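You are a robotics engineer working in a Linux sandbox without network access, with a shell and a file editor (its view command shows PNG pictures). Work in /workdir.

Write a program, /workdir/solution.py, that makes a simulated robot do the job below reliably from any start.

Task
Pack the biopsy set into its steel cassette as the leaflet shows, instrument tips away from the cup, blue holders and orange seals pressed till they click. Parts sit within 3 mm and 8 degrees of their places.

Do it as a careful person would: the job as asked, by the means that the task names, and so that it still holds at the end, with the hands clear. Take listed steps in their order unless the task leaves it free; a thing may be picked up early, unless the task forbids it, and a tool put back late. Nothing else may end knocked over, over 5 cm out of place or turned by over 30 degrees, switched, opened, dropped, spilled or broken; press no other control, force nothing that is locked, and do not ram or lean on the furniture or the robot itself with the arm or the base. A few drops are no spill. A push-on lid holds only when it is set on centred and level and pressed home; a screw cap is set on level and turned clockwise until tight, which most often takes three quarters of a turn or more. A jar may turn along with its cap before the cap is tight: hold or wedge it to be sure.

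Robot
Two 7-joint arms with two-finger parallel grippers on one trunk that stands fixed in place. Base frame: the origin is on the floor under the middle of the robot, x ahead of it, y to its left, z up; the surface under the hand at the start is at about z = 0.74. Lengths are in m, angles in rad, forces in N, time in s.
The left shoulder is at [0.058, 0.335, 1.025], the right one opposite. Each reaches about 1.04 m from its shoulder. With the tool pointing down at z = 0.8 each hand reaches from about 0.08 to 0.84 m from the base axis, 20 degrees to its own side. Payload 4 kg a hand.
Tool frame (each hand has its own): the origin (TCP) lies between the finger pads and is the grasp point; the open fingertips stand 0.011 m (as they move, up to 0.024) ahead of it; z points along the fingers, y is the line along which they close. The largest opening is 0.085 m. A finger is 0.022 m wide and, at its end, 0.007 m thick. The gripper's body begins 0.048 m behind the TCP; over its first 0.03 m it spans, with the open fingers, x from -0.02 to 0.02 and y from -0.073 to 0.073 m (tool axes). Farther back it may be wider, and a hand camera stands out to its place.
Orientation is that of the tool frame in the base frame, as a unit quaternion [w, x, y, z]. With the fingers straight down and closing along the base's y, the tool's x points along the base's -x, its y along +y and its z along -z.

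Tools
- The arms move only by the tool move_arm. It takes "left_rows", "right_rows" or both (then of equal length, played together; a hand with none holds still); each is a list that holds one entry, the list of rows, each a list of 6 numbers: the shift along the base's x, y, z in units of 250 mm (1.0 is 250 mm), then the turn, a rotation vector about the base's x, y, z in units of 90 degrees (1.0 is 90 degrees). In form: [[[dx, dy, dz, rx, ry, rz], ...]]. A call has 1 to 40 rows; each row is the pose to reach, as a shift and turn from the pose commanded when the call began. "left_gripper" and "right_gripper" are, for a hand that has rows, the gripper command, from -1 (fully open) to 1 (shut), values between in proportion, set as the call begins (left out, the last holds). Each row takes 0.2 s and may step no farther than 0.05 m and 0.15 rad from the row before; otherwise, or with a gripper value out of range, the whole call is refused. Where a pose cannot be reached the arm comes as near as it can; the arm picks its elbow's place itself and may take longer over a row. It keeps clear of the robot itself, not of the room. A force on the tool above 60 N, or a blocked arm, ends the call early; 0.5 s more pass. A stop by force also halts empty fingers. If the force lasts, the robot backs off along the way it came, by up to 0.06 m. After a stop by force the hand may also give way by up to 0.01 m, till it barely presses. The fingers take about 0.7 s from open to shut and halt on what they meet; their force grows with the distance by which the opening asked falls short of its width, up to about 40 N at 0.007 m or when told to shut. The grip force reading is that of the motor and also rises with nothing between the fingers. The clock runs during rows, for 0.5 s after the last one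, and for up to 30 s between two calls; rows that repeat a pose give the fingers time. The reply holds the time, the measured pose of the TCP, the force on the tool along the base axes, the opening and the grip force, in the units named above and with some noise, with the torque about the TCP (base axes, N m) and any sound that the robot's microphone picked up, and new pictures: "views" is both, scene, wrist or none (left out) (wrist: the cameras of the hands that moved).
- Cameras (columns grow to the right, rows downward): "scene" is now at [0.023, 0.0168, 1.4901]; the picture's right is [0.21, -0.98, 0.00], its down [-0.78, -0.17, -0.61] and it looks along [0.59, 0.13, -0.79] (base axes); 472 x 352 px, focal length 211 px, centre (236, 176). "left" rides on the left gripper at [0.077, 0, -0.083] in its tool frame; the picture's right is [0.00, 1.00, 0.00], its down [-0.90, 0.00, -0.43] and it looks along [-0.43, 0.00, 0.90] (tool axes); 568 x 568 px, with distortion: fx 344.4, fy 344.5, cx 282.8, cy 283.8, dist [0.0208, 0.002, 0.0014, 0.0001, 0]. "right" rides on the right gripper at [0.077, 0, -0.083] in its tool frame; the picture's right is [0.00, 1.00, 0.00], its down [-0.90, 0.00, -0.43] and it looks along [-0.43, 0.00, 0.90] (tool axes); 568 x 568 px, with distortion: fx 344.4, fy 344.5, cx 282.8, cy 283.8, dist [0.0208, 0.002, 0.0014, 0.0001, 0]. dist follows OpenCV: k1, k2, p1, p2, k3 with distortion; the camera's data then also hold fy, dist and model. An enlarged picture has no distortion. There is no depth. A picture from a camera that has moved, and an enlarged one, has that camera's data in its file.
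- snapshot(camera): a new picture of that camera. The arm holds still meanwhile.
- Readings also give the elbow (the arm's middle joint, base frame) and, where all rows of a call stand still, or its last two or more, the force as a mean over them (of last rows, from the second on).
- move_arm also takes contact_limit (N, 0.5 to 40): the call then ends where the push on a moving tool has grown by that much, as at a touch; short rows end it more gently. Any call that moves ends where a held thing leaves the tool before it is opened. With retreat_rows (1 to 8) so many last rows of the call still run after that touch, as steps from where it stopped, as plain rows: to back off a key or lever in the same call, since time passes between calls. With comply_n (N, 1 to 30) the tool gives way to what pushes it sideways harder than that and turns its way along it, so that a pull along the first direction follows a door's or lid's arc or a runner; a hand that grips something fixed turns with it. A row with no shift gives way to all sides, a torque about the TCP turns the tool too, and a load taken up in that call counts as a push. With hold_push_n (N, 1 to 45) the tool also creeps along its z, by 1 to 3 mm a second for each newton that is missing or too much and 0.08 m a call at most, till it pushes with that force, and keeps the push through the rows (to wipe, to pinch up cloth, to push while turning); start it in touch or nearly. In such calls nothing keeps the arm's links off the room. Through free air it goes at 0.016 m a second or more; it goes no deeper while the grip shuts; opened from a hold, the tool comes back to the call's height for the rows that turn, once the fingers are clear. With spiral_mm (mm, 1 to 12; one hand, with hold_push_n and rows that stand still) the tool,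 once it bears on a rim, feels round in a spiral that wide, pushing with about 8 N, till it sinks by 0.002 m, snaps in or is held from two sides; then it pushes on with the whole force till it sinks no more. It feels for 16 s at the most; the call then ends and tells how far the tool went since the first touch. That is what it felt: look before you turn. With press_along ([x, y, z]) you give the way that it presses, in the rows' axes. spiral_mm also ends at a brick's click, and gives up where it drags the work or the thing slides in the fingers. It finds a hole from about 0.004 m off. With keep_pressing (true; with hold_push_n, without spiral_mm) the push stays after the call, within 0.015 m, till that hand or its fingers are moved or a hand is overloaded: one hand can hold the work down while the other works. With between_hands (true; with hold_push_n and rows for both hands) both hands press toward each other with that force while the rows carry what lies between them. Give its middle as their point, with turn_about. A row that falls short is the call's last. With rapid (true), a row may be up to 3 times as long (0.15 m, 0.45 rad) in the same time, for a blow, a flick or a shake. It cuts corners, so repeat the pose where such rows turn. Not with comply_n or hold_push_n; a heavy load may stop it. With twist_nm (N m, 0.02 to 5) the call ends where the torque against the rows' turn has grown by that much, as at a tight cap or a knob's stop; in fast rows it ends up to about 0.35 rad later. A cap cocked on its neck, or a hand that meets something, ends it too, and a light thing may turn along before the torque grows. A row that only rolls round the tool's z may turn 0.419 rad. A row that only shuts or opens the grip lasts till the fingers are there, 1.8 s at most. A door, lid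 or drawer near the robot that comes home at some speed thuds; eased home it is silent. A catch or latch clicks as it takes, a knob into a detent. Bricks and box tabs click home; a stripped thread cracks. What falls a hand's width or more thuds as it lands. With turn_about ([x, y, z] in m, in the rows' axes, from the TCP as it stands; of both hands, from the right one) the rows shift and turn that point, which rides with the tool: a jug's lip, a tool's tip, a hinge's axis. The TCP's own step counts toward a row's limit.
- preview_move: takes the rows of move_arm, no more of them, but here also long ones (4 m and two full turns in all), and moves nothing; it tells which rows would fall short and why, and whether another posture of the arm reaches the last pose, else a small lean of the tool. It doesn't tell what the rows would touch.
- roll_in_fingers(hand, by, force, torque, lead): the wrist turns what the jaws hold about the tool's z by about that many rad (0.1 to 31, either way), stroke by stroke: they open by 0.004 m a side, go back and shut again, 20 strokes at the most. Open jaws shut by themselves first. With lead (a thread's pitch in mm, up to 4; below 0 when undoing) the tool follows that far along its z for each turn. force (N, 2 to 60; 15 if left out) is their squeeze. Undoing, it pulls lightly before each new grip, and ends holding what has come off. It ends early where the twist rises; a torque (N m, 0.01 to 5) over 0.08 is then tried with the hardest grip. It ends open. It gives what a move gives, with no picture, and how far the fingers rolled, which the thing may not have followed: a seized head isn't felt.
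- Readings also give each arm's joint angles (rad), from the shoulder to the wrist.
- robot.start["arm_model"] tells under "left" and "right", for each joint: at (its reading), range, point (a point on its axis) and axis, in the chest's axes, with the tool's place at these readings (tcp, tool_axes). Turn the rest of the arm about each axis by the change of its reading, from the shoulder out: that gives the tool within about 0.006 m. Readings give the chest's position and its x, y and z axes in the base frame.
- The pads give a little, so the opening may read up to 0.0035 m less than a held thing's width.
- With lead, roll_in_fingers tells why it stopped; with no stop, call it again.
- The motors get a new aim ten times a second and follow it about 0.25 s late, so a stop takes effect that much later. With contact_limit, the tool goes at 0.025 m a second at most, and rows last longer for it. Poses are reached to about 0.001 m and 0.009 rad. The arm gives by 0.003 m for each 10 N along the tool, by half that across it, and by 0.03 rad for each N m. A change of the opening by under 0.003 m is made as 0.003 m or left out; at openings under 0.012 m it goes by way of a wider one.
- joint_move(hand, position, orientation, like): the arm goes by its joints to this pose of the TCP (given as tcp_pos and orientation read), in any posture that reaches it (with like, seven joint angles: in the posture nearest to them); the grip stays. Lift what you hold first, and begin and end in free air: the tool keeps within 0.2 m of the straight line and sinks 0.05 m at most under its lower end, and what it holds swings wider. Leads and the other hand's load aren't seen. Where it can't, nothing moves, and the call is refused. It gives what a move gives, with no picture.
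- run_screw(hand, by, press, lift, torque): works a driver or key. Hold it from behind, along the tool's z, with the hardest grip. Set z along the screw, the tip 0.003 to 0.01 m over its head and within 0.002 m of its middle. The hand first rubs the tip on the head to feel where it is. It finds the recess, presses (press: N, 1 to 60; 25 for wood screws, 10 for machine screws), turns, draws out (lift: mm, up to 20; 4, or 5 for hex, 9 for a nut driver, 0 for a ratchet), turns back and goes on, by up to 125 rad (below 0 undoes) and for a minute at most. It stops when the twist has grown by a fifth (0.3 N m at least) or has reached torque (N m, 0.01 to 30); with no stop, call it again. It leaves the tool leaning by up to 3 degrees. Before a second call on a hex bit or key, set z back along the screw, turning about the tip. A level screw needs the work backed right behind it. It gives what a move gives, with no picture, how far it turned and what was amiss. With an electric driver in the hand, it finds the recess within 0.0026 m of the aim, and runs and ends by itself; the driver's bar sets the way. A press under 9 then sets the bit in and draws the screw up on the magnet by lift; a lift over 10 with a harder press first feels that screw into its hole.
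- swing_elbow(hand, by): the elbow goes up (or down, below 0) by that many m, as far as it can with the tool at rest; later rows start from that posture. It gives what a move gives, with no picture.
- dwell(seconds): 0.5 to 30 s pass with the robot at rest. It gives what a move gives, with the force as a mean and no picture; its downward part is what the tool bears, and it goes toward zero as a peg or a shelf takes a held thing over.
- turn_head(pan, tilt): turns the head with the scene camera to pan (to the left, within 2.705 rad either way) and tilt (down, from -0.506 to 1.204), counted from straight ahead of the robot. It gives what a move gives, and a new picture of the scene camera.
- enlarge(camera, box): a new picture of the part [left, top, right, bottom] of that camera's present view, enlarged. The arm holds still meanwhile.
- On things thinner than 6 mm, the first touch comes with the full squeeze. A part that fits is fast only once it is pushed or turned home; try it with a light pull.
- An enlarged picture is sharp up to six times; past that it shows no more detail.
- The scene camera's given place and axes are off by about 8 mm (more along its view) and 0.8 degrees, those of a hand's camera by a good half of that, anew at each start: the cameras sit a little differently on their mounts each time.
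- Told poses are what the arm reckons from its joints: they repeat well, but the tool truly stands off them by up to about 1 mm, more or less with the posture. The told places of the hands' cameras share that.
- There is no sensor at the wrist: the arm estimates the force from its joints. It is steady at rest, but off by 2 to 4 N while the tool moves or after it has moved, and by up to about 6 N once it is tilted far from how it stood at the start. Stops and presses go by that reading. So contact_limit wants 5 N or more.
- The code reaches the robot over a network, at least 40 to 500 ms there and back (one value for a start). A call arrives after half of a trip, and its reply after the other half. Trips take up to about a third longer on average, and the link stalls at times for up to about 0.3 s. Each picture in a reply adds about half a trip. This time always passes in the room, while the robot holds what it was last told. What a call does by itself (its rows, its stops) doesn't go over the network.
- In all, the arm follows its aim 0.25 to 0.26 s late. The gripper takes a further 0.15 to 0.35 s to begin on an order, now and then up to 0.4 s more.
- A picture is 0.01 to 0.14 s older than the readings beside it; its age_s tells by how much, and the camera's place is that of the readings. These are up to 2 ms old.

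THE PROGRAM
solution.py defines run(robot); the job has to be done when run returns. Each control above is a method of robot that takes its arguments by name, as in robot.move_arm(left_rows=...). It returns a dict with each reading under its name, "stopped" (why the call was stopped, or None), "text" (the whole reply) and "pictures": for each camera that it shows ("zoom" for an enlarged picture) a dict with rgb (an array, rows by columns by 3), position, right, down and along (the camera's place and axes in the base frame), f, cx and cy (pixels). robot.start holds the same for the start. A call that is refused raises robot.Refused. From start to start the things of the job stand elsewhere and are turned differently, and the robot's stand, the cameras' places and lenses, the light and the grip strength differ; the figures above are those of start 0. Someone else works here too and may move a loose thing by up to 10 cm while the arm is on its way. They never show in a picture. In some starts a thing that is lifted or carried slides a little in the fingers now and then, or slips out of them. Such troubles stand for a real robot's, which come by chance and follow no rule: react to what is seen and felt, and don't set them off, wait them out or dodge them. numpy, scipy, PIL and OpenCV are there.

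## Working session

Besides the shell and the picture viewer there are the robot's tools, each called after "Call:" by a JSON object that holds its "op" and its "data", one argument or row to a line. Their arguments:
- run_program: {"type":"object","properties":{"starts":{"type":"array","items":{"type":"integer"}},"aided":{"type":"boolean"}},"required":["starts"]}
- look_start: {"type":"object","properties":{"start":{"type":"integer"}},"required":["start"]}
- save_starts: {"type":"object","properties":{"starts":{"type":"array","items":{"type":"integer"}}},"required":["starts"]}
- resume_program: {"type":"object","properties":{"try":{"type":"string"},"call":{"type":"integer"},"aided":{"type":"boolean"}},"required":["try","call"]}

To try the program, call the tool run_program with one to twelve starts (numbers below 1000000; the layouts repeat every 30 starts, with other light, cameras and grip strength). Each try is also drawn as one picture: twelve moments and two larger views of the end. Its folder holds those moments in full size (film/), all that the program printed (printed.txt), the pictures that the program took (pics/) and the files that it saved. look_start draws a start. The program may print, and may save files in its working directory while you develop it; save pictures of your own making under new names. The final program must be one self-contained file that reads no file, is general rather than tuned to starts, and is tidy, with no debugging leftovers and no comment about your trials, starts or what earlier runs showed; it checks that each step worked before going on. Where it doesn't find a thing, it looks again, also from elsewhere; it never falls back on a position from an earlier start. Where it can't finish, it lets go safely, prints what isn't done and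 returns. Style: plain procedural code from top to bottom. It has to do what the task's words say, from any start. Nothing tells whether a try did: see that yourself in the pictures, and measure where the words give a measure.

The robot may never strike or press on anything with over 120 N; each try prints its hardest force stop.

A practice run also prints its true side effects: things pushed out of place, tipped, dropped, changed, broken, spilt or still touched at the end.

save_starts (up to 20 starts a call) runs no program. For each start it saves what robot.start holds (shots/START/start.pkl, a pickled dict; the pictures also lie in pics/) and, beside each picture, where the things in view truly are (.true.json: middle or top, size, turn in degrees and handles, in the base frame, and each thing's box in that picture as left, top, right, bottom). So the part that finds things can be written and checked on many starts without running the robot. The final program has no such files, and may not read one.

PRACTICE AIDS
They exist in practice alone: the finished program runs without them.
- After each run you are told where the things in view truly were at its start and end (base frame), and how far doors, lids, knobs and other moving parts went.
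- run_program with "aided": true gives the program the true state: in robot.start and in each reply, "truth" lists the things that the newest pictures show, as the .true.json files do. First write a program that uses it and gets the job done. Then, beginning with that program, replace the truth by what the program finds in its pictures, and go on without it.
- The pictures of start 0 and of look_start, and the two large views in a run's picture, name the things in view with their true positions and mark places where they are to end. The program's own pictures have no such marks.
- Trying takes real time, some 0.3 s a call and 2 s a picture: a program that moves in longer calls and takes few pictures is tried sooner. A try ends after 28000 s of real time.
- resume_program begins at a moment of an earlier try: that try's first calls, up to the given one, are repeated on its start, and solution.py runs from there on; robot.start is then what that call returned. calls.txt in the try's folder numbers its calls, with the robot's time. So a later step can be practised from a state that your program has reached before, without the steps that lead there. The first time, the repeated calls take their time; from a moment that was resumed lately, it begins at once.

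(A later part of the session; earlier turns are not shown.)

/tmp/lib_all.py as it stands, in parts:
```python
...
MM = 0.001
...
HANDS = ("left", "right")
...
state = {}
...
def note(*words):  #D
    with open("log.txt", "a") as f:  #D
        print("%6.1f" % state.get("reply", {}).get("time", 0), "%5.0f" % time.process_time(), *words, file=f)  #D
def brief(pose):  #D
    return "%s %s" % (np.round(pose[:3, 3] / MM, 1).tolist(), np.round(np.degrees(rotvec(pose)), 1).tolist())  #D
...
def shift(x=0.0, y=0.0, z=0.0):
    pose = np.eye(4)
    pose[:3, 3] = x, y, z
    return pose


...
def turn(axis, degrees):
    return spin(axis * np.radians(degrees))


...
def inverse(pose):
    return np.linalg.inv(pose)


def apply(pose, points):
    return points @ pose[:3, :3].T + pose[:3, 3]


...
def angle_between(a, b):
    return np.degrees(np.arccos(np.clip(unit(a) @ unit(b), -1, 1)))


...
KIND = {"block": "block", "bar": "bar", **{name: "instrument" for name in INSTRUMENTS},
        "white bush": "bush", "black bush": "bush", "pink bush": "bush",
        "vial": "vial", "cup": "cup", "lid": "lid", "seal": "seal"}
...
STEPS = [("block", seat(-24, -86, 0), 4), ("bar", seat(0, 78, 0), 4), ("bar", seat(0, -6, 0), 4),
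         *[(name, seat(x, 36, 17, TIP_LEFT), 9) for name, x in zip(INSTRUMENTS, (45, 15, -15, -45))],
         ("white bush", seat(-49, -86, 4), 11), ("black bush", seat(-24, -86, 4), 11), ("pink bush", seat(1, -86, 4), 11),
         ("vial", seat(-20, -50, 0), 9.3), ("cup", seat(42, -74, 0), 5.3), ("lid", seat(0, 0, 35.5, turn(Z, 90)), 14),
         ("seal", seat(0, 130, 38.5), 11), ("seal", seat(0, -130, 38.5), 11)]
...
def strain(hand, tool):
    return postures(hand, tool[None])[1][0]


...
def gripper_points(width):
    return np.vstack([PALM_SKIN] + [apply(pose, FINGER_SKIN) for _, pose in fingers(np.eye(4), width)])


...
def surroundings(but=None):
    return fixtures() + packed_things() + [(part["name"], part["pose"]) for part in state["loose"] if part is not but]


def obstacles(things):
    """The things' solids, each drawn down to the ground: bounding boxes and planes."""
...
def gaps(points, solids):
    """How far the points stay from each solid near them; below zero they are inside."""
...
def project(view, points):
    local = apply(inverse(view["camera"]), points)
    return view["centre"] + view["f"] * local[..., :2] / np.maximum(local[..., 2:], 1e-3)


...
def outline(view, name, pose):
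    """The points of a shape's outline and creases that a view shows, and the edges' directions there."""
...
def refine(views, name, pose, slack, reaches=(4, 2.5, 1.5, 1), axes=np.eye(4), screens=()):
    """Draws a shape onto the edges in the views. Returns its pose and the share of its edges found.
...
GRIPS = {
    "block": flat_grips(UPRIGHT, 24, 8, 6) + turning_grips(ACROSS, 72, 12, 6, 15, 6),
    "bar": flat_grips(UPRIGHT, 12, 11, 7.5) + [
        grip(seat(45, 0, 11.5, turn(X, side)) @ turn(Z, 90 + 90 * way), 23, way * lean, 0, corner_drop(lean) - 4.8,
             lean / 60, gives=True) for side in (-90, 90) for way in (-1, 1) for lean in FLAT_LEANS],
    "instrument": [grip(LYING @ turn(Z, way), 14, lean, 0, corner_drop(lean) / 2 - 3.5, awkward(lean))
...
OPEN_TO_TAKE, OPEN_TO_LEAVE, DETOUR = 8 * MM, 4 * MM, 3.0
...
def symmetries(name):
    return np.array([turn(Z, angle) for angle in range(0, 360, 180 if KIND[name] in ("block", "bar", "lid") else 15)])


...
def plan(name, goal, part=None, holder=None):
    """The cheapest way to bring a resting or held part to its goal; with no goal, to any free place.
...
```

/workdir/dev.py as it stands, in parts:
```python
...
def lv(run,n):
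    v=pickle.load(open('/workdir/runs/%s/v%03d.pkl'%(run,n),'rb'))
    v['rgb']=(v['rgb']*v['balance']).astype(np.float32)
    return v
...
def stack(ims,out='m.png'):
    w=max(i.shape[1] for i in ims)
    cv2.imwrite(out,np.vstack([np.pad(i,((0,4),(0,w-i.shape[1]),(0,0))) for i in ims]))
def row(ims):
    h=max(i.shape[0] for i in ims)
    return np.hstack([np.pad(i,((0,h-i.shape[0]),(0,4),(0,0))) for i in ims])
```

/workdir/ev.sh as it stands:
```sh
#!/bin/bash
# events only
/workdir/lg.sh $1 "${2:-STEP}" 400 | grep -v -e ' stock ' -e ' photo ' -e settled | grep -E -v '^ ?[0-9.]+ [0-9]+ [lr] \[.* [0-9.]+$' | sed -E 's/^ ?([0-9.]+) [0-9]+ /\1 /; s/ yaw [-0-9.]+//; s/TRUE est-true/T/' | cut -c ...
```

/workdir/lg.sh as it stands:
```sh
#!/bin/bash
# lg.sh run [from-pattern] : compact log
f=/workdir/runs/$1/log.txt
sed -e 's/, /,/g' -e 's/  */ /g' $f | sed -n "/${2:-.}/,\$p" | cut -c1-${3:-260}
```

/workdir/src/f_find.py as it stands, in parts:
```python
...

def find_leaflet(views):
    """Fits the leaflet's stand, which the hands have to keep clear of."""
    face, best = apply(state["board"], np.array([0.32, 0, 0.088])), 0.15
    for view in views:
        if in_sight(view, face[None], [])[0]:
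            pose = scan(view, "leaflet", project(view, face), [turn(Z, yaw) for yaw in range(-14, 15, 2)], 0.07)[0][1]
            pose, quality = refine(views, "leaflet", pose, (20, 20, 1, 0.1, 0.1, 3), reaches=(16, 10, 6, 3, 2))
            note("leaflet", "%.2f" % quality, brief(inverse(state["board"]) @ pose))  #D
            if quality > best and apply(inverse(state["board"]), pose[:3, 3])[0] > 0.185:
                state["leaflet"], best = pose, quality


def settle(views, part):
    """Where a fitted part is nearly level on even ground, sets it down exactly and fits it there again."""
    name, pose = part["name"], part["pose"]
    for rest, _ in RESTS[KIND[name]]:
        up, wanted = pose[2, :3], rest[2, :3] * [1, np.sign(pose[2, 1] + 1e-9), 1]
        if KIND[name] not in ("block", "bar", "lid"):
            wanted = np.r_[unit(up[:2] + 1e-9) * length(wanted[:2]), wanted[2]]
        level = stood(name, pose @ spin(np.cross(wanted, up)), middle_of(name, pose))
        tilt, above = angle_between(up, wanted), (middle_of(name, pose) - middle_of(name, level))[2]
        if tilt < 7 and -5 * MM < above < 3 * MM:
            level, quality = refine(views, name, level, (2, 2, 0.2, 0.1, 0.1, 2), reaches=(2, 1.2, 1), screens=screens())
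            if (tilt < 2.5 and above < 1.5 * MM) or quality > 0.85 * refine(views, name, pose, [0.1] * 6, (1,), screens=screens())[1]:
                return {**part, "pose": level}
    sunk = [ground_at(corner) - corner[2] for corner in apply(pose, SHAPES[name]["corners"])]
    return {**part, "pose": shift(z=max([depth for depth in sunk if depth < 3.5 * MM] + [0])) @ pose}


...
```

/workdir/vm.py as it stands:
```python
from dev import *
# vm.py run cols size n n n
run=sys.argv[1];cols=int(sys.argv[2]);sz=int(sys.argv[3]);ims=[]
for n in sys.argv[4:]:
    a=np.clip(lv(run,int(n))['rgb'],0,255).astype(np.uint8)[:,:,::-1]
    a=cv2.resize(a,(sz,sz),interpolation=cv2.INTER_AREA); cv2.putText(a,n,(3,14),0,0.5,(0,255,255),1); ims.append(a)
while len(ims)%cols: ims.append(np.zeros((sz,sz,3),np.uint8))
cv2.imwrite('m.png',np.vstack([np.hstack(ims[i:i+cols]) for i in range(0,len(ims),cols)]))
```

Call:
{"op": "run_program", "data": {
  "starts": [7,8,9]
}}

```text
start 7: the program ran to its end; ended at 437 s after 230 calls; force stops 0; side effects: none; picture: runs/018_start7/film.png
truly, at the start (base frame, m): ball probe middle [0.568, 0.304, 0.765], turned 180.0 degrees; blunt obturator middle [0.568, 0.372, 0.765], turned 180.0 degrees; tissue tamper middle [0.568, 0.27, 0.765], turned 180.0 degrees; depth gauge middle [0.567, 0.339, 0.765], turned -180.0 degrees; white guide bush middle [0.66, -0.125, 0.762], turned -90.0 degrees; black guide bush middle [0.66, -0.165, 0.762], turned -90.0 degrees; pink guide bush middle [0.897, -0.194, 0.754], turned -115.0 degrees; small steel cup middle [0.789, -0.245, 0.754], turned 119.0 degrees; steam indicator vial middle [0.693, -0.294, 0.756], turned -24.0 degrees; cassette lid middle [0.552, 0.1, 0.766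], turned -90.0 degrees; notched silicone bar middle [0.72, 0.418, 0.751], turned 90.0 degrees; notched silicone bar middle [0.725, 0.3, 0.759], turned -90.0 degrees; silicone guide block middle [0.745, -0.155, 0.755], turned -90.0 degrees; tamper seal middle [0.523, -0.177, 0.756], turned -159.0 degrees; tamper seal middle [0.71, -0.12, 0.756], turned 83.0 degrees; biopsy set board middle [0.635, 0.1, 0.755], turned -90.0 degrees
truly, at the end (base frame, m): ball probe middle [0.568, 0.304, 0.765], turned 180.0 degrees; blunt obturator middle [0.568, 0.372, 0.765], turned -180.0 degrees; tissue tamper middle [0.568, 0.27, 0.765], turned -180.0 degrees; depth gauge middle [0.568, 0.339, 0.765], turned -180.0 degrees; white guide bush middle [0.66, -0.125, 0.762], turned -90.0 degrees; black guide bush middle [0.66, -0.165, 0.762], turned -90.0 degrees; small steel cup middle [0.789, -0.245, 0.754], turned 119.0 degrees; cassette lid middle [0.552, 0.1, 0.766], turned -90.0 degrees; notched silicone bar middle [0.715, 0.178, 0.764], turned -90.0 degrees; notched silicone bar middle [0.7, 0.254, 0.759], turned -90.0 degrees; silicone guide block middle [0.691, 0.014, 0.76], turned -90.0 degrees; tamper seal middle [0.71, -0.12, 0.756], turned 83.0 degrees
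Stopped, bar: no grip reaches it
Not done: bar, purple gauge, green tamper, yellow obturator, red probe, white bush, black bush, pink bush, vial, cup, lid, seal, seal

start 8: the program ran to its end; ended at 1090 s after 690 calls; force stops 0; side effects: none; picture: runs/018_start8/film.png
truly, at the start (base frame, m): ball probe middle [0.568, 0.204, 0.765], turned 180.0 degrees; blunt obturator middle [0.568, 0.272, 0.765], turned 180.0 degrees; tissue tamper middle [0.568, 0.17, 0.765], turned 180.0 degrees; depth gauge middle [0.567, 0.239, 0.765], turned -180.0 degrees; white guide bush middle [0.66, -0.225, 0.762], turned -90.0 degrees; black guide bush middle [0.677, -0.286, 0.762], turned 125.0 degrees; pink guide bush middle [0.499, -0.32, 0.754], turned -31.0 degrees; small steel cup middle [0.709, -0.388, 0.754], turned 168.0 degrees; steam indicator vial middle [0.833, -0.303, 0.756], turned -50.0 degrees; cassette lid middle [0.552, 0.0, 0.766], turned -90.0 degrees; notched silicone bar middle [0.751, 0.213, 0.754], turned -107.0 degrees; notched silicone bar middle [0.711, 0.37, 0.746], turned 25.0 degrees; silicone guide block middle [0.739, -0.231, 0.755], turned -94.0 degrees; tamper seal middle [0.447, -0.132, 0.748], turned 15.0 degrees; tamper seal middle [0.499, -0.277, 0.756], turned -155.0 degrees; biopsy set board middle [0.635, 0.0, 0.755], turned -90.0 degrees
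truly, at the end (base frame, m): ball probe middle [0.671, 0.044, 0.769], turned -90.0 degrees; blunt obturator middle [0.701, 0.042, 0.769], turned -90.0 degrees; tissue tamper middle [0.73, 0.044, 0.769], turned -90.0 degrees; depth gauge middle [0.76, 0.044, 0.769], turned -90.0 degrees; white guide bush middle [0.666, -0.086, 0.771], turned -113.0 degrees; pink guide bush middle [0.717, -0.085, 0.771], turned -97.0 degrees; small steel cup middle [0.758, -0.074, 0.766], turned -178.0 degrees; steam indicator vial middle [0.696, -0.049, 0.768], turned -32.0 degrees; cassette lid middle [0.715, 0.0, 0.798], turned -90.0 degrees; notched silicone bar middle [0.716, -0.006, 0.764], turned 90.0 degrees; notched silicone bar middle [0.716, 0.078, 0.764], turned 90.0 degrees; silicone guide block middle [0.692, -0.086, 0.76], turned -90.0 degrees; tamper seal middle [0.716, -0.13, 0.8], turned -12.0 degrees
The set is packed and sealed.

start 9: the program ran to its end; ended at 1170 s after 766 calls; force stops 0; side effects: none; picture: runs/018_start9/film.png
truly, at the start (base frame, m): ball probe middle [0.568, 0.154, 0.765], turned 180.0 degrees; blunt obturator middle [0.568, 0.222, 0.765], turned 180.0 degrees; tissue tamper middle [0.568, 0.12, 0.765], turned 180.0 degrees; depth gauge middle [0.567, 0.189, 0.765], turned -180.0 degrees; white guide bush middle [0.66, -0.275, 0.762], turned -90.0 degrees; black guide bush middle [0.71, -0.358, 0.746], turned 179.0 degrees; pink guide bush middle [0.721, -0.253, 0.762], turned -134.0 degrees; small steel cup middle [0.635, -0.377, 0.754], turned 14.0 degrees; steam indicator vial middle [0.59, -0.318, 0.764], turned 150.0 degrees; cassette lid middle [0.552, -0.05, 0.766], turned -90.0 degrees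; notched silicone bar middle [0.716, 0.231, 0.754], turned 99.0 degrees; notched silicone bar middle [0.517, 0.333, 0.746], turned 37.0 degrees; silicone guide block middle [0.745, -0.305, 0.755], turned -90.0 degrees; tamper seal middle [0.927, -0.269, 0.748], turned -123.0 degrees; biopsy set board middle [0.635, -0.05, 0.755], turned -90.0 degrees; instrument cassette middle [0.715, -0.05, 0.775], turned -90.0 degrees
truly, at the end (base frame, m): ball probe middle [0.671, -0.006, 0.769], turned -90.0 degrees; blunt obturator middle [0.701, -0.009, 0.769], turned -90.0 degrees; tissue tamper middle [0.73, -0.006, 0.769], turned -90.0 degrees; depth gauge middle [0.761, -0.008, 0.769], turned -90.0 degrees; small steel cup middle [0.758, -0.124, 0.766], turned 75.0 degrees; cassette lid middle [0.716, -0.05, 0.798], turned -90.0 degrees; notched silicone bar middle [0.715, 0.027, 0.764], turned -90.0 degrees; notched silicone bar middle [0.716, -0.057, 0.764], turned -90.0 degrees; tamper seal middle [0.927, -0.269, 0.748], turned -123.0 degrees
Stopped, seal: no grip reaches it
Not done: seal
```

```bash
cd /workdir && python3 sm.py 018 | cut -c1-200; ./ev.sh 018_start7 "STEP bar" 220 | tail -12 | head -7; ./ev.sh 018_start9 "STEP seal" 220 | tail -3; ./lg.sh 018_start9 . 100 | grep leaflet; ./lg.sh 018_start7 . 100 | grep -E "leaflet|photo" | tail -3;  ./lg.sh 018_start9 . 100 | grep -E "photo" | tail -1
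```

```text
== runs/018_start7 Stopped, bar: no grip reaches it
Not done: bar, purple gauge, green tamper, yellow obturator, red probe, white bush, black bush, pink bush, vial, cup, lid, seal, seal
208.8 last look bar 0.03 0.01 [-0.0,-0.2,0.0] [0.0,0.0,0.0]
208.8 TROUBLE bar it is no longer there
215.5 examine bar 0.01/0 [726.1,300.6,748.6] [-0.0,0.1,0.1]
273.2 r [593.4,68.9,877.7] [-6.4,24.2,-87.5] w 0.0112 44.2 right hand out of reach,approached as far as the arm can: row 25 (row 25: joint 4 at its end (1 is at the shoulder); short by 0.007 m and 0.0
273.2 short of the way,going by joints
274.7 r [592.2,67.8,891.6] [-6.1,24.2,-87.5] w 0.0112 44.9 right hand out of reach,approached as far as the arm can: row 1 (row 1: joint 4 at its end (1 is at the shoulder); short by 0.021 m and 0.0 r
274.7 TROUBLE bar out of reach
344.0 TROUBLE bar no grip reaches it
354.5 TROUBLE bar no grip reaches it
367.3 TROUBLE bar no grip reaches it
379.4 TROUBLE bar no grip reaches it
391.4 TROUBLE bar no grip reaches it
403.5 TROUBLE bar no grip reaches it
415.4 TROUBLE bar no grip reaches it
427.6 TROUBLE bar no grip reaches it
  tops: bar -0.5>-0.9
  spirals:   cpu 90
== runs/018_start8 The set is packed and sealed.
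  tops: bar -1.1>-1.1; white -0.4>-0.4; black -0.2>-0.2; pink 2.3>-0.3
  spirals:   cpu 72
== runs/018_start9 Stopped, seal: no grip reaches it
Not done: seal
717.6 plan black bush 5.09 89 | take right g16 1.2 | place right g16 0.7 | take right g12 0.1 | seat right g12 0.0
725.1 last look black bush 0.71 0.61 [0.0,-2.6,-0.3] [0.0,-0.0,-0.2]
1100.7 TROUBLE seal no grip reaches it
1107.7 TROUBLE seal no grip reaches it
1114.8 TROUBLE seal no grip reaches it
1121.7 TROUBLE seal no grip reaches it
1128.8 TROUBLE seal no grip reaches it
1135.8 TROUBLE seal no grip reaches it
1143.0 TROUBLE seal no grip reaches it
1150.3 TROUBLE seal no grip reaches it
1157.5 TROUBLE seal no grip reaches it
1164.6 TROUBLE seal no grip reaches it
  tops: bar -0.7>-0.7; white -0.6>-0.6; black -0.4>-0.4; pink -0.7>-0.7; seal 0.1>0.1
  spirals: block[-0.5,-2.9,-3.3]  cpu 79
367.3 examine bar 0.84/0 0.84/0 0.25/102 0.84/0 0.30/90 [701.0,254.5,747.9] [0.1,-0.0,0.0] 
367.3 TROUBLE bar no grip reaches it
379.4 examine bar 0.86/0 0.86/0 0.25/102 0.86/0 0.28/88 [701.0,254.4,747.7] [0.1,0.0,0.0] 
379.4 TROUBLE bar no grip reaches it
391.4 examine bar 0.87/0 0.87/0 0.25/102 0.87/0 0.29/87 [700.9,254.5,747.5] [0.1,-0.0,-0.0] 
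391.4 TROUBLE bar no grip reaches it
403.5 examine bar 0.85/0 0.85/0 0.25/102 0.85/0 0.28/88 [700.9,254.6,747.3] [0.1,-0.0,0.0] 
1157.5 TROUBLE seal no grip reaches it
1164.6 examine seal 0.73/1 0.70/1 0.34/88 0.30/89 0.41/179 [926.7,-267.7,735.0] [-0.9,1.2,-2.5] 
1164.6 TROUBLE seal no grip reaches it
 415.4 79 photo 54 left
 424.3 84 photo 55 left
 427.6 84 photo 56 left
1164.6 79 photo 145 right
```

```bash
cd /workdir && cat > plan3.py <<'EOF'
from dev import *
R,n,name=sys.argv[1],int(sys.argv[2]),sys.argv[3]
v=lv(R,n); state.update(v['state'])
print('leaflet',brief(inverse(state['board'])@state['leaflet']))
for part in [p for p in state['loose'] if p['name']==name]:
    print(brief(part['pose']), brief(inverse(state['board'])@part['pose']), 'tilt',angle_between(part['pose'][:3,2],Z))
    things=surroundings(but=part); out=[]
    for gi,g in enumerate(GRIPS[KIND[name]]):
        for si,t in enumerate(symmetries(name)):
            tool=part['pose']@t@g['pose']; st=min(strain(h,tool) for h in HANDS)
            if st<np.inf and tool[2,2]<-0.3:
                pts=apply(tool,gripper_points(g['width']+OPEN_TO_TAKE))
                w=min((gaps(pts,obstacles([th])).min(),th[0]) for th in things)
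                out.append((-round(float(w[0])/MM,1),w[1],gi,si,round(float(st),1)))
    print(len(out),sorted(out)[:8])
    try: plan(name,state['cassette']@[s for s in STEPS if s[0]==name][-1][1],part)
    except Trouble as e: print(e)
EOF
python3 plan3.py 018_start7 55 bar; python3 plan3.py 018_start9 145 seal; python3 vm.py 018_start7 2 500 55 56; cp m.png m1.png; python3 vm.py 018_start9 2 500 144 145; python3 -c "
import cv2,numpy as np
a,b=cv2.imread('m1.png'),cv2.imread('m.png'); cv2.imwrite('m.png',np.vstack([a,b]))"
```

```text
leaflet [190.6, 0.2, -0.2] [-0.0, 0.0, 0.0]
[701.0, 254.5, 748.6] [0.1, 0.0, -0.0] [65.7, 154.2, 8.0] [0.1, 0.0, -0.0] tilt 0.0957787874885149
13 [(6.1, 'walls', 0, 1, 1.4), (6.1, 'walls', 10, 0, 1.4), (6.6, 'walls', 1, 1, 0.7), (6.6, 'walls', 9, 0, 0.7), (7.9, 'walls', 2, 1, 0.3), (7.9, 'walls', 8, 0, 0.3), (8.7, 'walls', 3, 1, 0.7), (8.7, 'walls', 7, 0, 0.0)]
no grip reaches it
leaflet [190.1, 0.6, 0.1] [-0.0, -0.0, 0.1]
[926.7, -267.9, 734.5] [-0.7, 1.2, -2.5] [291.0, -218.7, -5.4] [-0.7, 1.2, -2.6] tilt 1.4114326116722278
36 [(10.9, 'leaflet', 18, 3, 0.3), (11.7, 'leaflet', 5, 15, 0.4), (11.7, 'leaflet', 17, 3, 0.4), (15.9, 'leaflet', 18, 2, 1.9), (19.6, 'leaflet', 5, 14, 0.5), (19.6, 'leaflet', 17, 2, 0.5), (23.8, 'leaflet', 6, 14, 0.6), (23.8, 'leaflet', 16, 2, 0.4)]
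no grip reaches it
```

View /workdir/m.png

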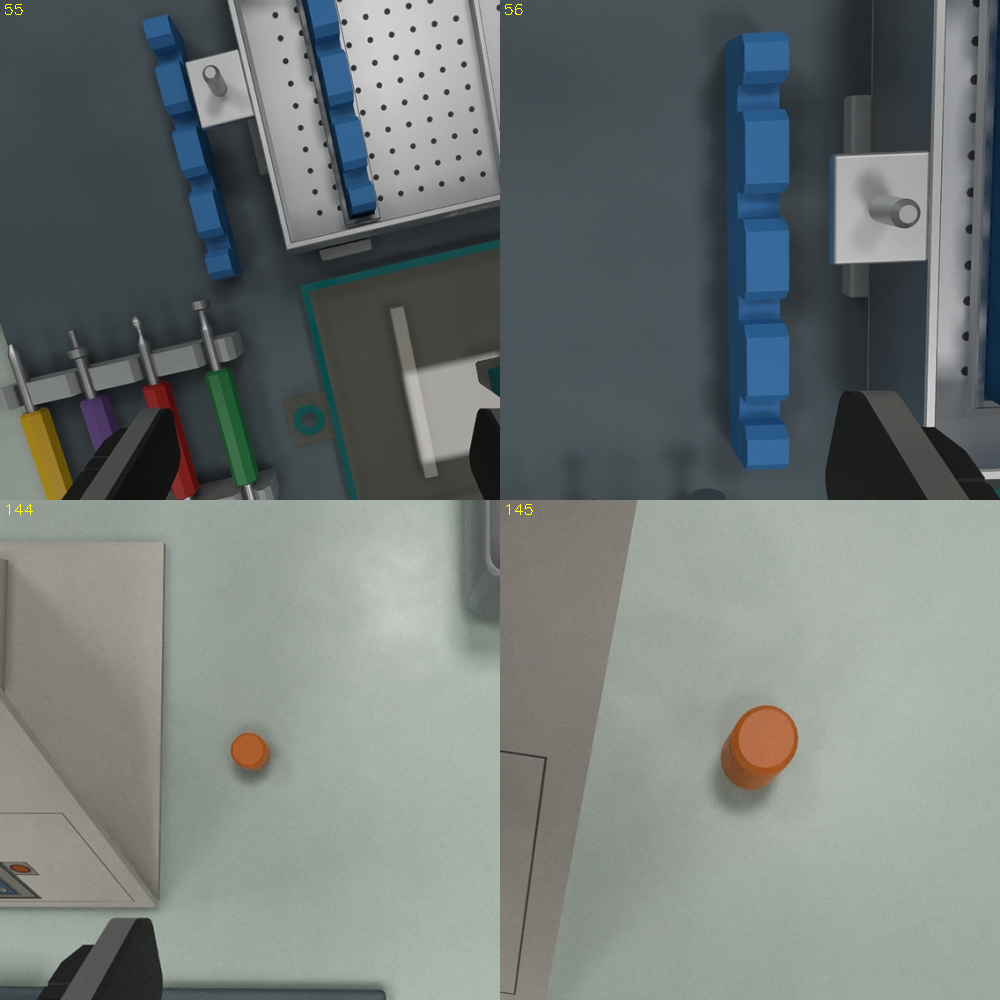

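```bash
cd /workdir && grep -c " leaflet [0-9]" runs/01[4578]*/log.txt; cat > leaf2.py <<'EOF'
from dev import *
import dev,re
def survey(R):
    L=open('runs/%s/log.txt'%R).read().split(' board ')[0].splitlines()
    ns=[int(re.search(r'photo (\d+)',l).group(1)) for l in L if ' photo ' in l]
    V=[lv(R,n) for n in ns]; state.update(lv(R,ns[-1]+1)['state'])
    cal=[i for i,l in enumerate(L) if ' cassette ' in l]
    out=[]
    for i in cal: out+=[int(re.search(r'photo (\d+)',l).group(1)) for l in L[i:] if ' photo ' in l][:4]
    return [lv(R,n) for n in out]
if __name__=='__main__':
  for R in sys.argv[1:]:
    V=survey(R); ts=[t for v in V for t in v['state']['truth'] or [] if 'leaflet' in t['name']]
    if ts: print(R,'true',np.round(apply(inverse(state['board']),np.array(ts[0]['centre']))/MM),ts[0]['yaw'],ts[0].get('size'))
    print([project(v,apply(state["board"], np.array([0.32, 0, 0.088]))).round().tolist() for v in (V[0],V[4])], V[0]['rgb'].shape)
    ims=[]
    for v in (V[0],V[1],V[4],V[5]): ims.append(cv2.resize(np.clip(v['rgb'],0,255).astype(np.uint8)[:,:,::-1],(320,320)))
    cv2.imwrite('m.png',row(ims))
EOF
python3 leaf2.py 015_start0 015_start2 015_start3 017_start4 017_start5 014_start1 014_start6 018_start9
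```

```text
runs/014_start1/log.txt:0
runs/014_start6/log.txt:0
runs/015_start0/log.txt:0
runs/015_start2/log.txt:0
runs/015_start3/log.txt:0
runs/017_start2/log.txt:0
runs/017_start4/log.txt:0
runs/017_start5/log.txt:0
runs/018_start7/log.txt:0
runs/018_start8/log.txt:0
runs/018_start9/log.txt:0
[[497.0, -80.0], [179.0, -56.0]] (568, 568, 3)
015_start2 true [309.  54. 133.] -89.0 [0.42, 0.193, 0.265]
[[456.0, -76.0], [149.0, -101.0]] (568, 568, 3)
[[444.0, -89.0], [136.0, -83.0]] (568, 568, 3)
017_start4 true [306.  52. 133.] -94.0 [0.42, 0.193, 0.265]
[[466.0, -86.0], [142.0, -92.0]] (568, 568, 3)
017_start5 true [288. -39. 133.] -89.0 [0.42, 0.193, 0.265]
[[414.0, -78.0], [98.0, -81.0]] (568, 568, 3)
[[435.0, -72.0], [129.0, -105.0]] (568, 568, 3)
[[374.0, -84.0], [87.0, -70.0]] (568, 568, 3)
[[423.0, -101.0], [109.0, -59.0]] (568, 568, 3)
```

View /workdir/m.png

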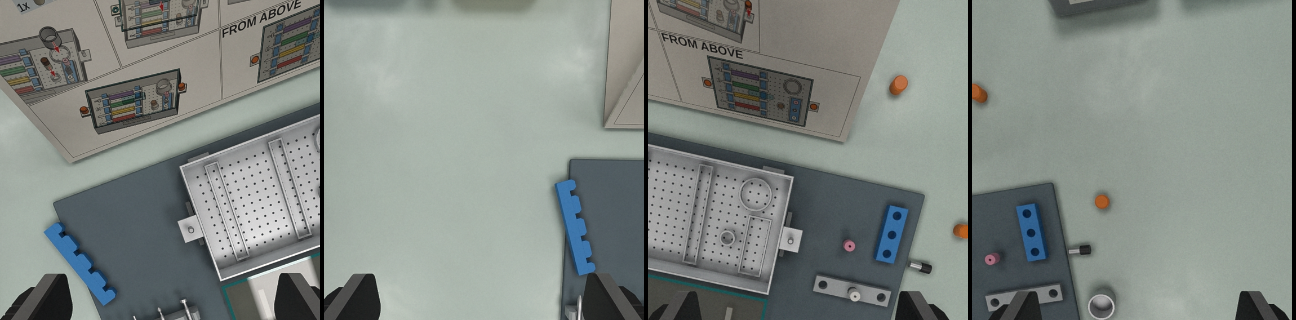

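```bash
cd /workdir && python3 - <<'EOF'
s=open('src/f_find.py').read()
i=s.index('def find_leaflet('); j=s.index('def settle(')
s=s[:i]+'''def find_leaflet(views):
    """Fits the leaflet's stand, which the hands have to keep clear of."""
    guesses = [state["board"] @ shift(x, y) @ turn(Z, yaw)
               for x in (0.19, 0.215) for y in np.arange(-3, 4) * 0.022 for yaw in (-4, 4)]
    pose, quality = max((refine(views, "leaflet", guess, (15, 15, 0.5, 0.1, 0.1, 4), (16, 10, 6, 3, 2)) for guess in guesses),
                        key=lambda fit: fit[1])
    note("leaflet", "%.2f" % quality, brief(inverse(state["board"]) @ pose @ shift(0.0965)))  #D
    if quality > 0.12:
        state["leaflet"] = pose


'''+s[j:]
open('src/f_find.py','w').write(s)
EOF
sed -i 's/^    print(\[project.*/    t0=time.time(); find_leaflet(V); print(time.time()-t0)/' leaf2.py; python3 leaf2.py 015_start0 015_start2 015_start3 017_start4 017_start5 014_start1 014_start6 018_start7 018_start8 018_start9; grep -h -o 'biopsy set leaflet[^}]*' shots/*/pics/*scene*.true.json | head -3
```

```text
leaflet 0.18 [297.1, 42.6, -0.0] [-0.0, 0.0, -4.0]
1.167222261428833
015_start2 true [309.  54. 133.] -89.0 [0.42, 0.193, 0.265]
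leaflet 0.11 [312.6, 53.7, 0.0] [0.0, 0.0, 3.5]
1.1172184944152832
leaflet 0.15 [294.4, -7.4, -0.0] [-0.0, -0.0, 4.1]
1.0701696872711182
017_start4 true [306.  52. 133.] -94.0 [0.42, 0.193, 0.265]
leaflet 0.15 [311.8, 52.8, 0.1] [0.0, -0.0, -3.0]
1.0710904598236084
017_start5 true [288. -39. 133.] -89.0 [0.42, 0.193, 0.265]
leaflet 0.13 [286.1, -36.8, 0.0] [-0.0, 0.0, 1.7]
1.086360216140747
leaflet 0.16 [294.6, -23.0, -0.0] [0.0, 0.0, 0.8]
1.0836639404296875
leaflet 0.18 [321.4, -42.3, -0.0] [0.0, 0.0, -5.7]
1.1006932258605957
leaflet 0.18 [320.5, -53.0, 0.0] [-0.0, -0.0, -3.4]
1.095174789428711
leaflet 0.15 [309.2, 9.0, 0.0] [0.0, -0.0, -4.0]
1.1135814189910889
leaflet 0.14 [310.6, 40.5, -0.0] [0.0, -0.0, 1.9]
1.106274127960205
```

```bash
cd /workdir && cat > leaf3.py <<'EOF'
from leaf2 import *
rows=[]
for R in sys.argv[1:]:
    V=survey(R); find_leaflet(V); ims=[]
    for v in (V[1],V[0],V[4],V[5]):
        im=np.clip(v['rgb'],0,255).astype(np.uint8)[:,:,::-1].copy()
        for p in project(v,outline(v,'leaflet',state['leaflet'])[0]):
            if abs(p).max()<2000: cv2.circle(im,tuple(p.round().astype(int).tolist()),1,(0,0,255),-1)
        ims.append(cv2.resize(im[:330],(400,232),interpolation=cv2.INTER_AREA))
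    rows.append(row(ims))
stack(rows)
EOF
sed -i 's/    if quality > 0.12:/    if True:/' src/f_find.py; python3 leaf3.py 015_start2 017_start4 015_start3 018_start9
```

```text
leaflet 0.11 [312.6, 53.7, 0.0] [0.0, 0.0, 3.5]
leaflet 0.15 [311.8, 52.8, 0.1] [0.0, -0.0, -3.0]
leaflet 0.15 [294.4, -7.4, -0.0] [-0.0, -0.0, 4.1]
leaflet 0.14 [310.6, 40.5, -0.0] [0.0, -0.0, 1.9]
```

View /workdir/m.png

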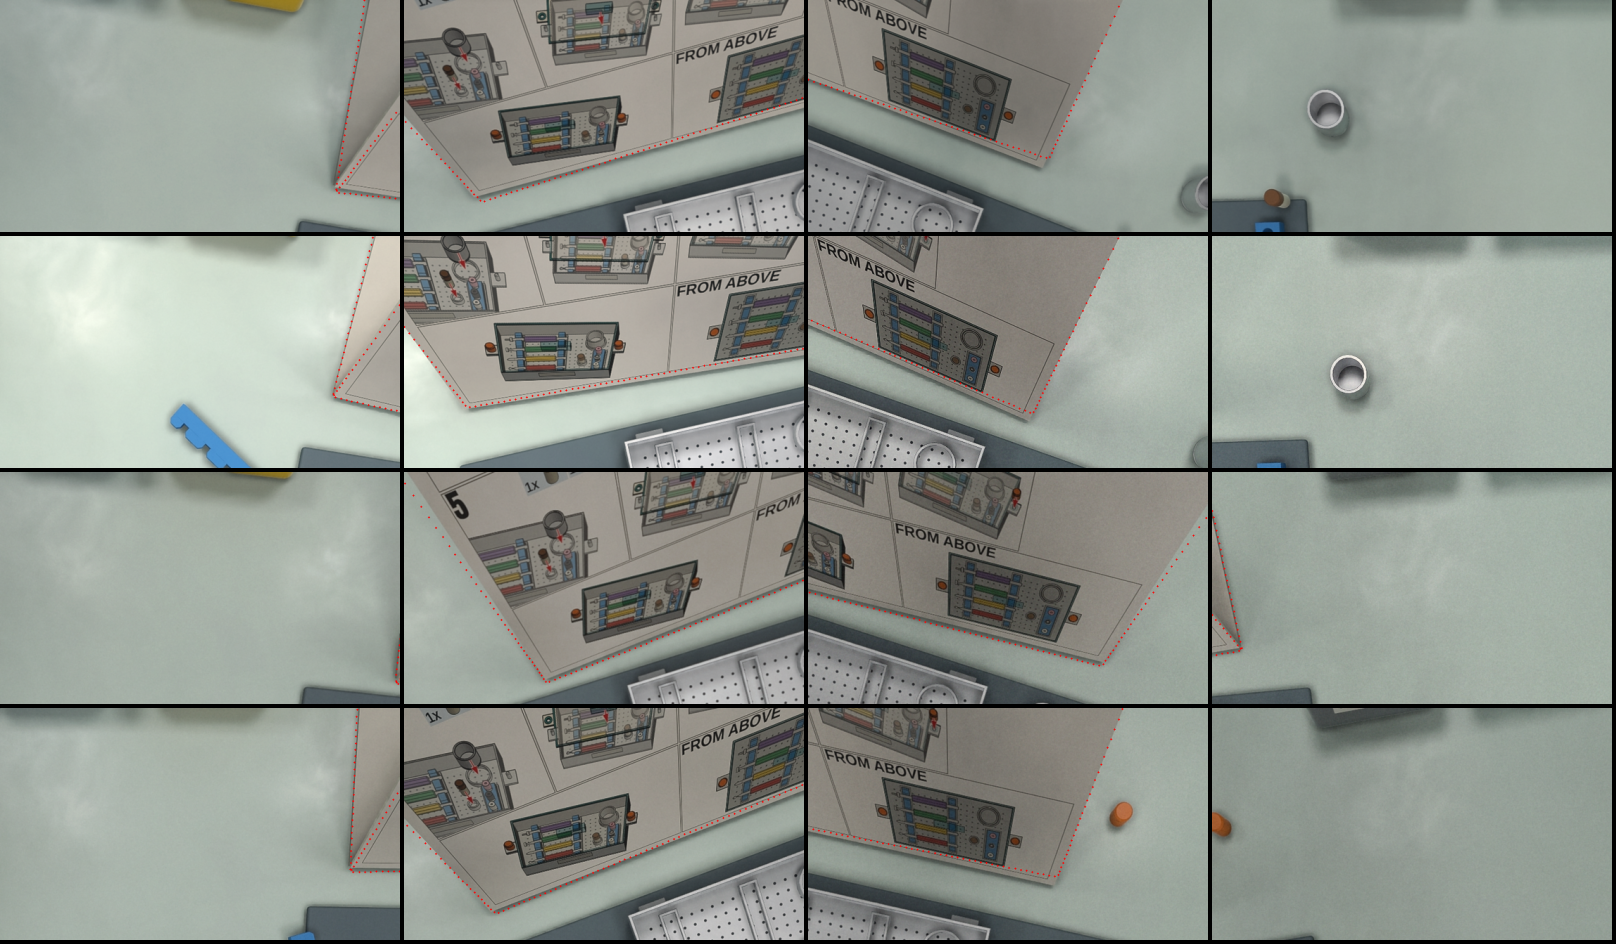

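```bash
cd /workdir && python3 - <<'EOF'
s=open('src/f_find.py').read()
i=s.index('def find_leaflet('); j=s.index('def settle(')
s=s[:i]+'''def find_leaflet(views):
    """Fits the leaflet's stand, which the hands have to keep clear of."""
    def fit(guess, reaches):
        return refine(views, "leaflet", guess, (15, 15, 0.5, 0.1, 0.1, 4), reaches)

    rough = max((fit(state["board"] @ shift(x, y) @ turn(Z, yaw), (16, 10, 6, 3)) for x in (0.19, 0.215)
                 for y in np.arange(-3, 4) * 0.022 for yaw in (-4, 4)), key=lambda result: result[1])[0]
    state["leaflet"], quality = max((fit(rough @ shift(x * MM, y * MM) @ turn(Z, yaw), (4, 3, 2)) for x in (-6, 0, 6)
                            for y in (-6, 0, 6) for yaw in (-2.5, 0, 2.5)), key=lambda result: result[1])
    note("leaflet", "%.2f" % quality, brief(inverse(state["board"]) @ state["leaflet"] @ shift(0.0965)))  #D


'''+s[j:]
open('src/f_find.py','w').write(s)
EOF
python3 leaf2.py 015_start0 015_start2 015_start3 017_start4 017_start5 014_start1 014_start6 018_start7 018_start8 018_start9 | grep -v '^[0-9]\.'
```

```text
leaflet 0.18 [300.9, 42.1, -0.1] [-0.0, 0.0, -4.1]
015_start2 true [309.  54. 133.] -89.0 [0.42, 0.193, 0.265]
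leaflet 0.17 [310.6, 53.6, -0.1] [0.0, 0.0, 1.1]
leaflet 0.18 [298.2, -7.1, -0.0] [-0.0, -0.0, 4.1]
017_start4 true [306.  52. 133.] -94.0 [0.42, 0.193, 0.265]
leaflet 0.15 [306.4, 53.1, 0.1] [0.0, -0.0, -3.4]
017_start5 true [288. -39. 133.] -89.0 [0.42, 0.193, 0.265]
leaflet 0.16 [284.8, -36.3, 0.0] [-0.0, 0.0, 1.0]
leaflet 0.18 [298.5, -22.9, -0.0] [-0.0, 0.0, 0.8]
leaflet 0.22 [325.3, -42.6, -0.1] [0.0, 0.0, -5.7]
leaflet 0.20 [324.5, -53.4, 0.2] [-0.0, 0.0, -3.4]
leaflet 0.19 [313.1, 8.6, 0.0] [0.0, 0.0, -4.0]
leaflet 0.17 [314.5, 39.3, -0.0] [-0.0, 0.0, 0.4]
```

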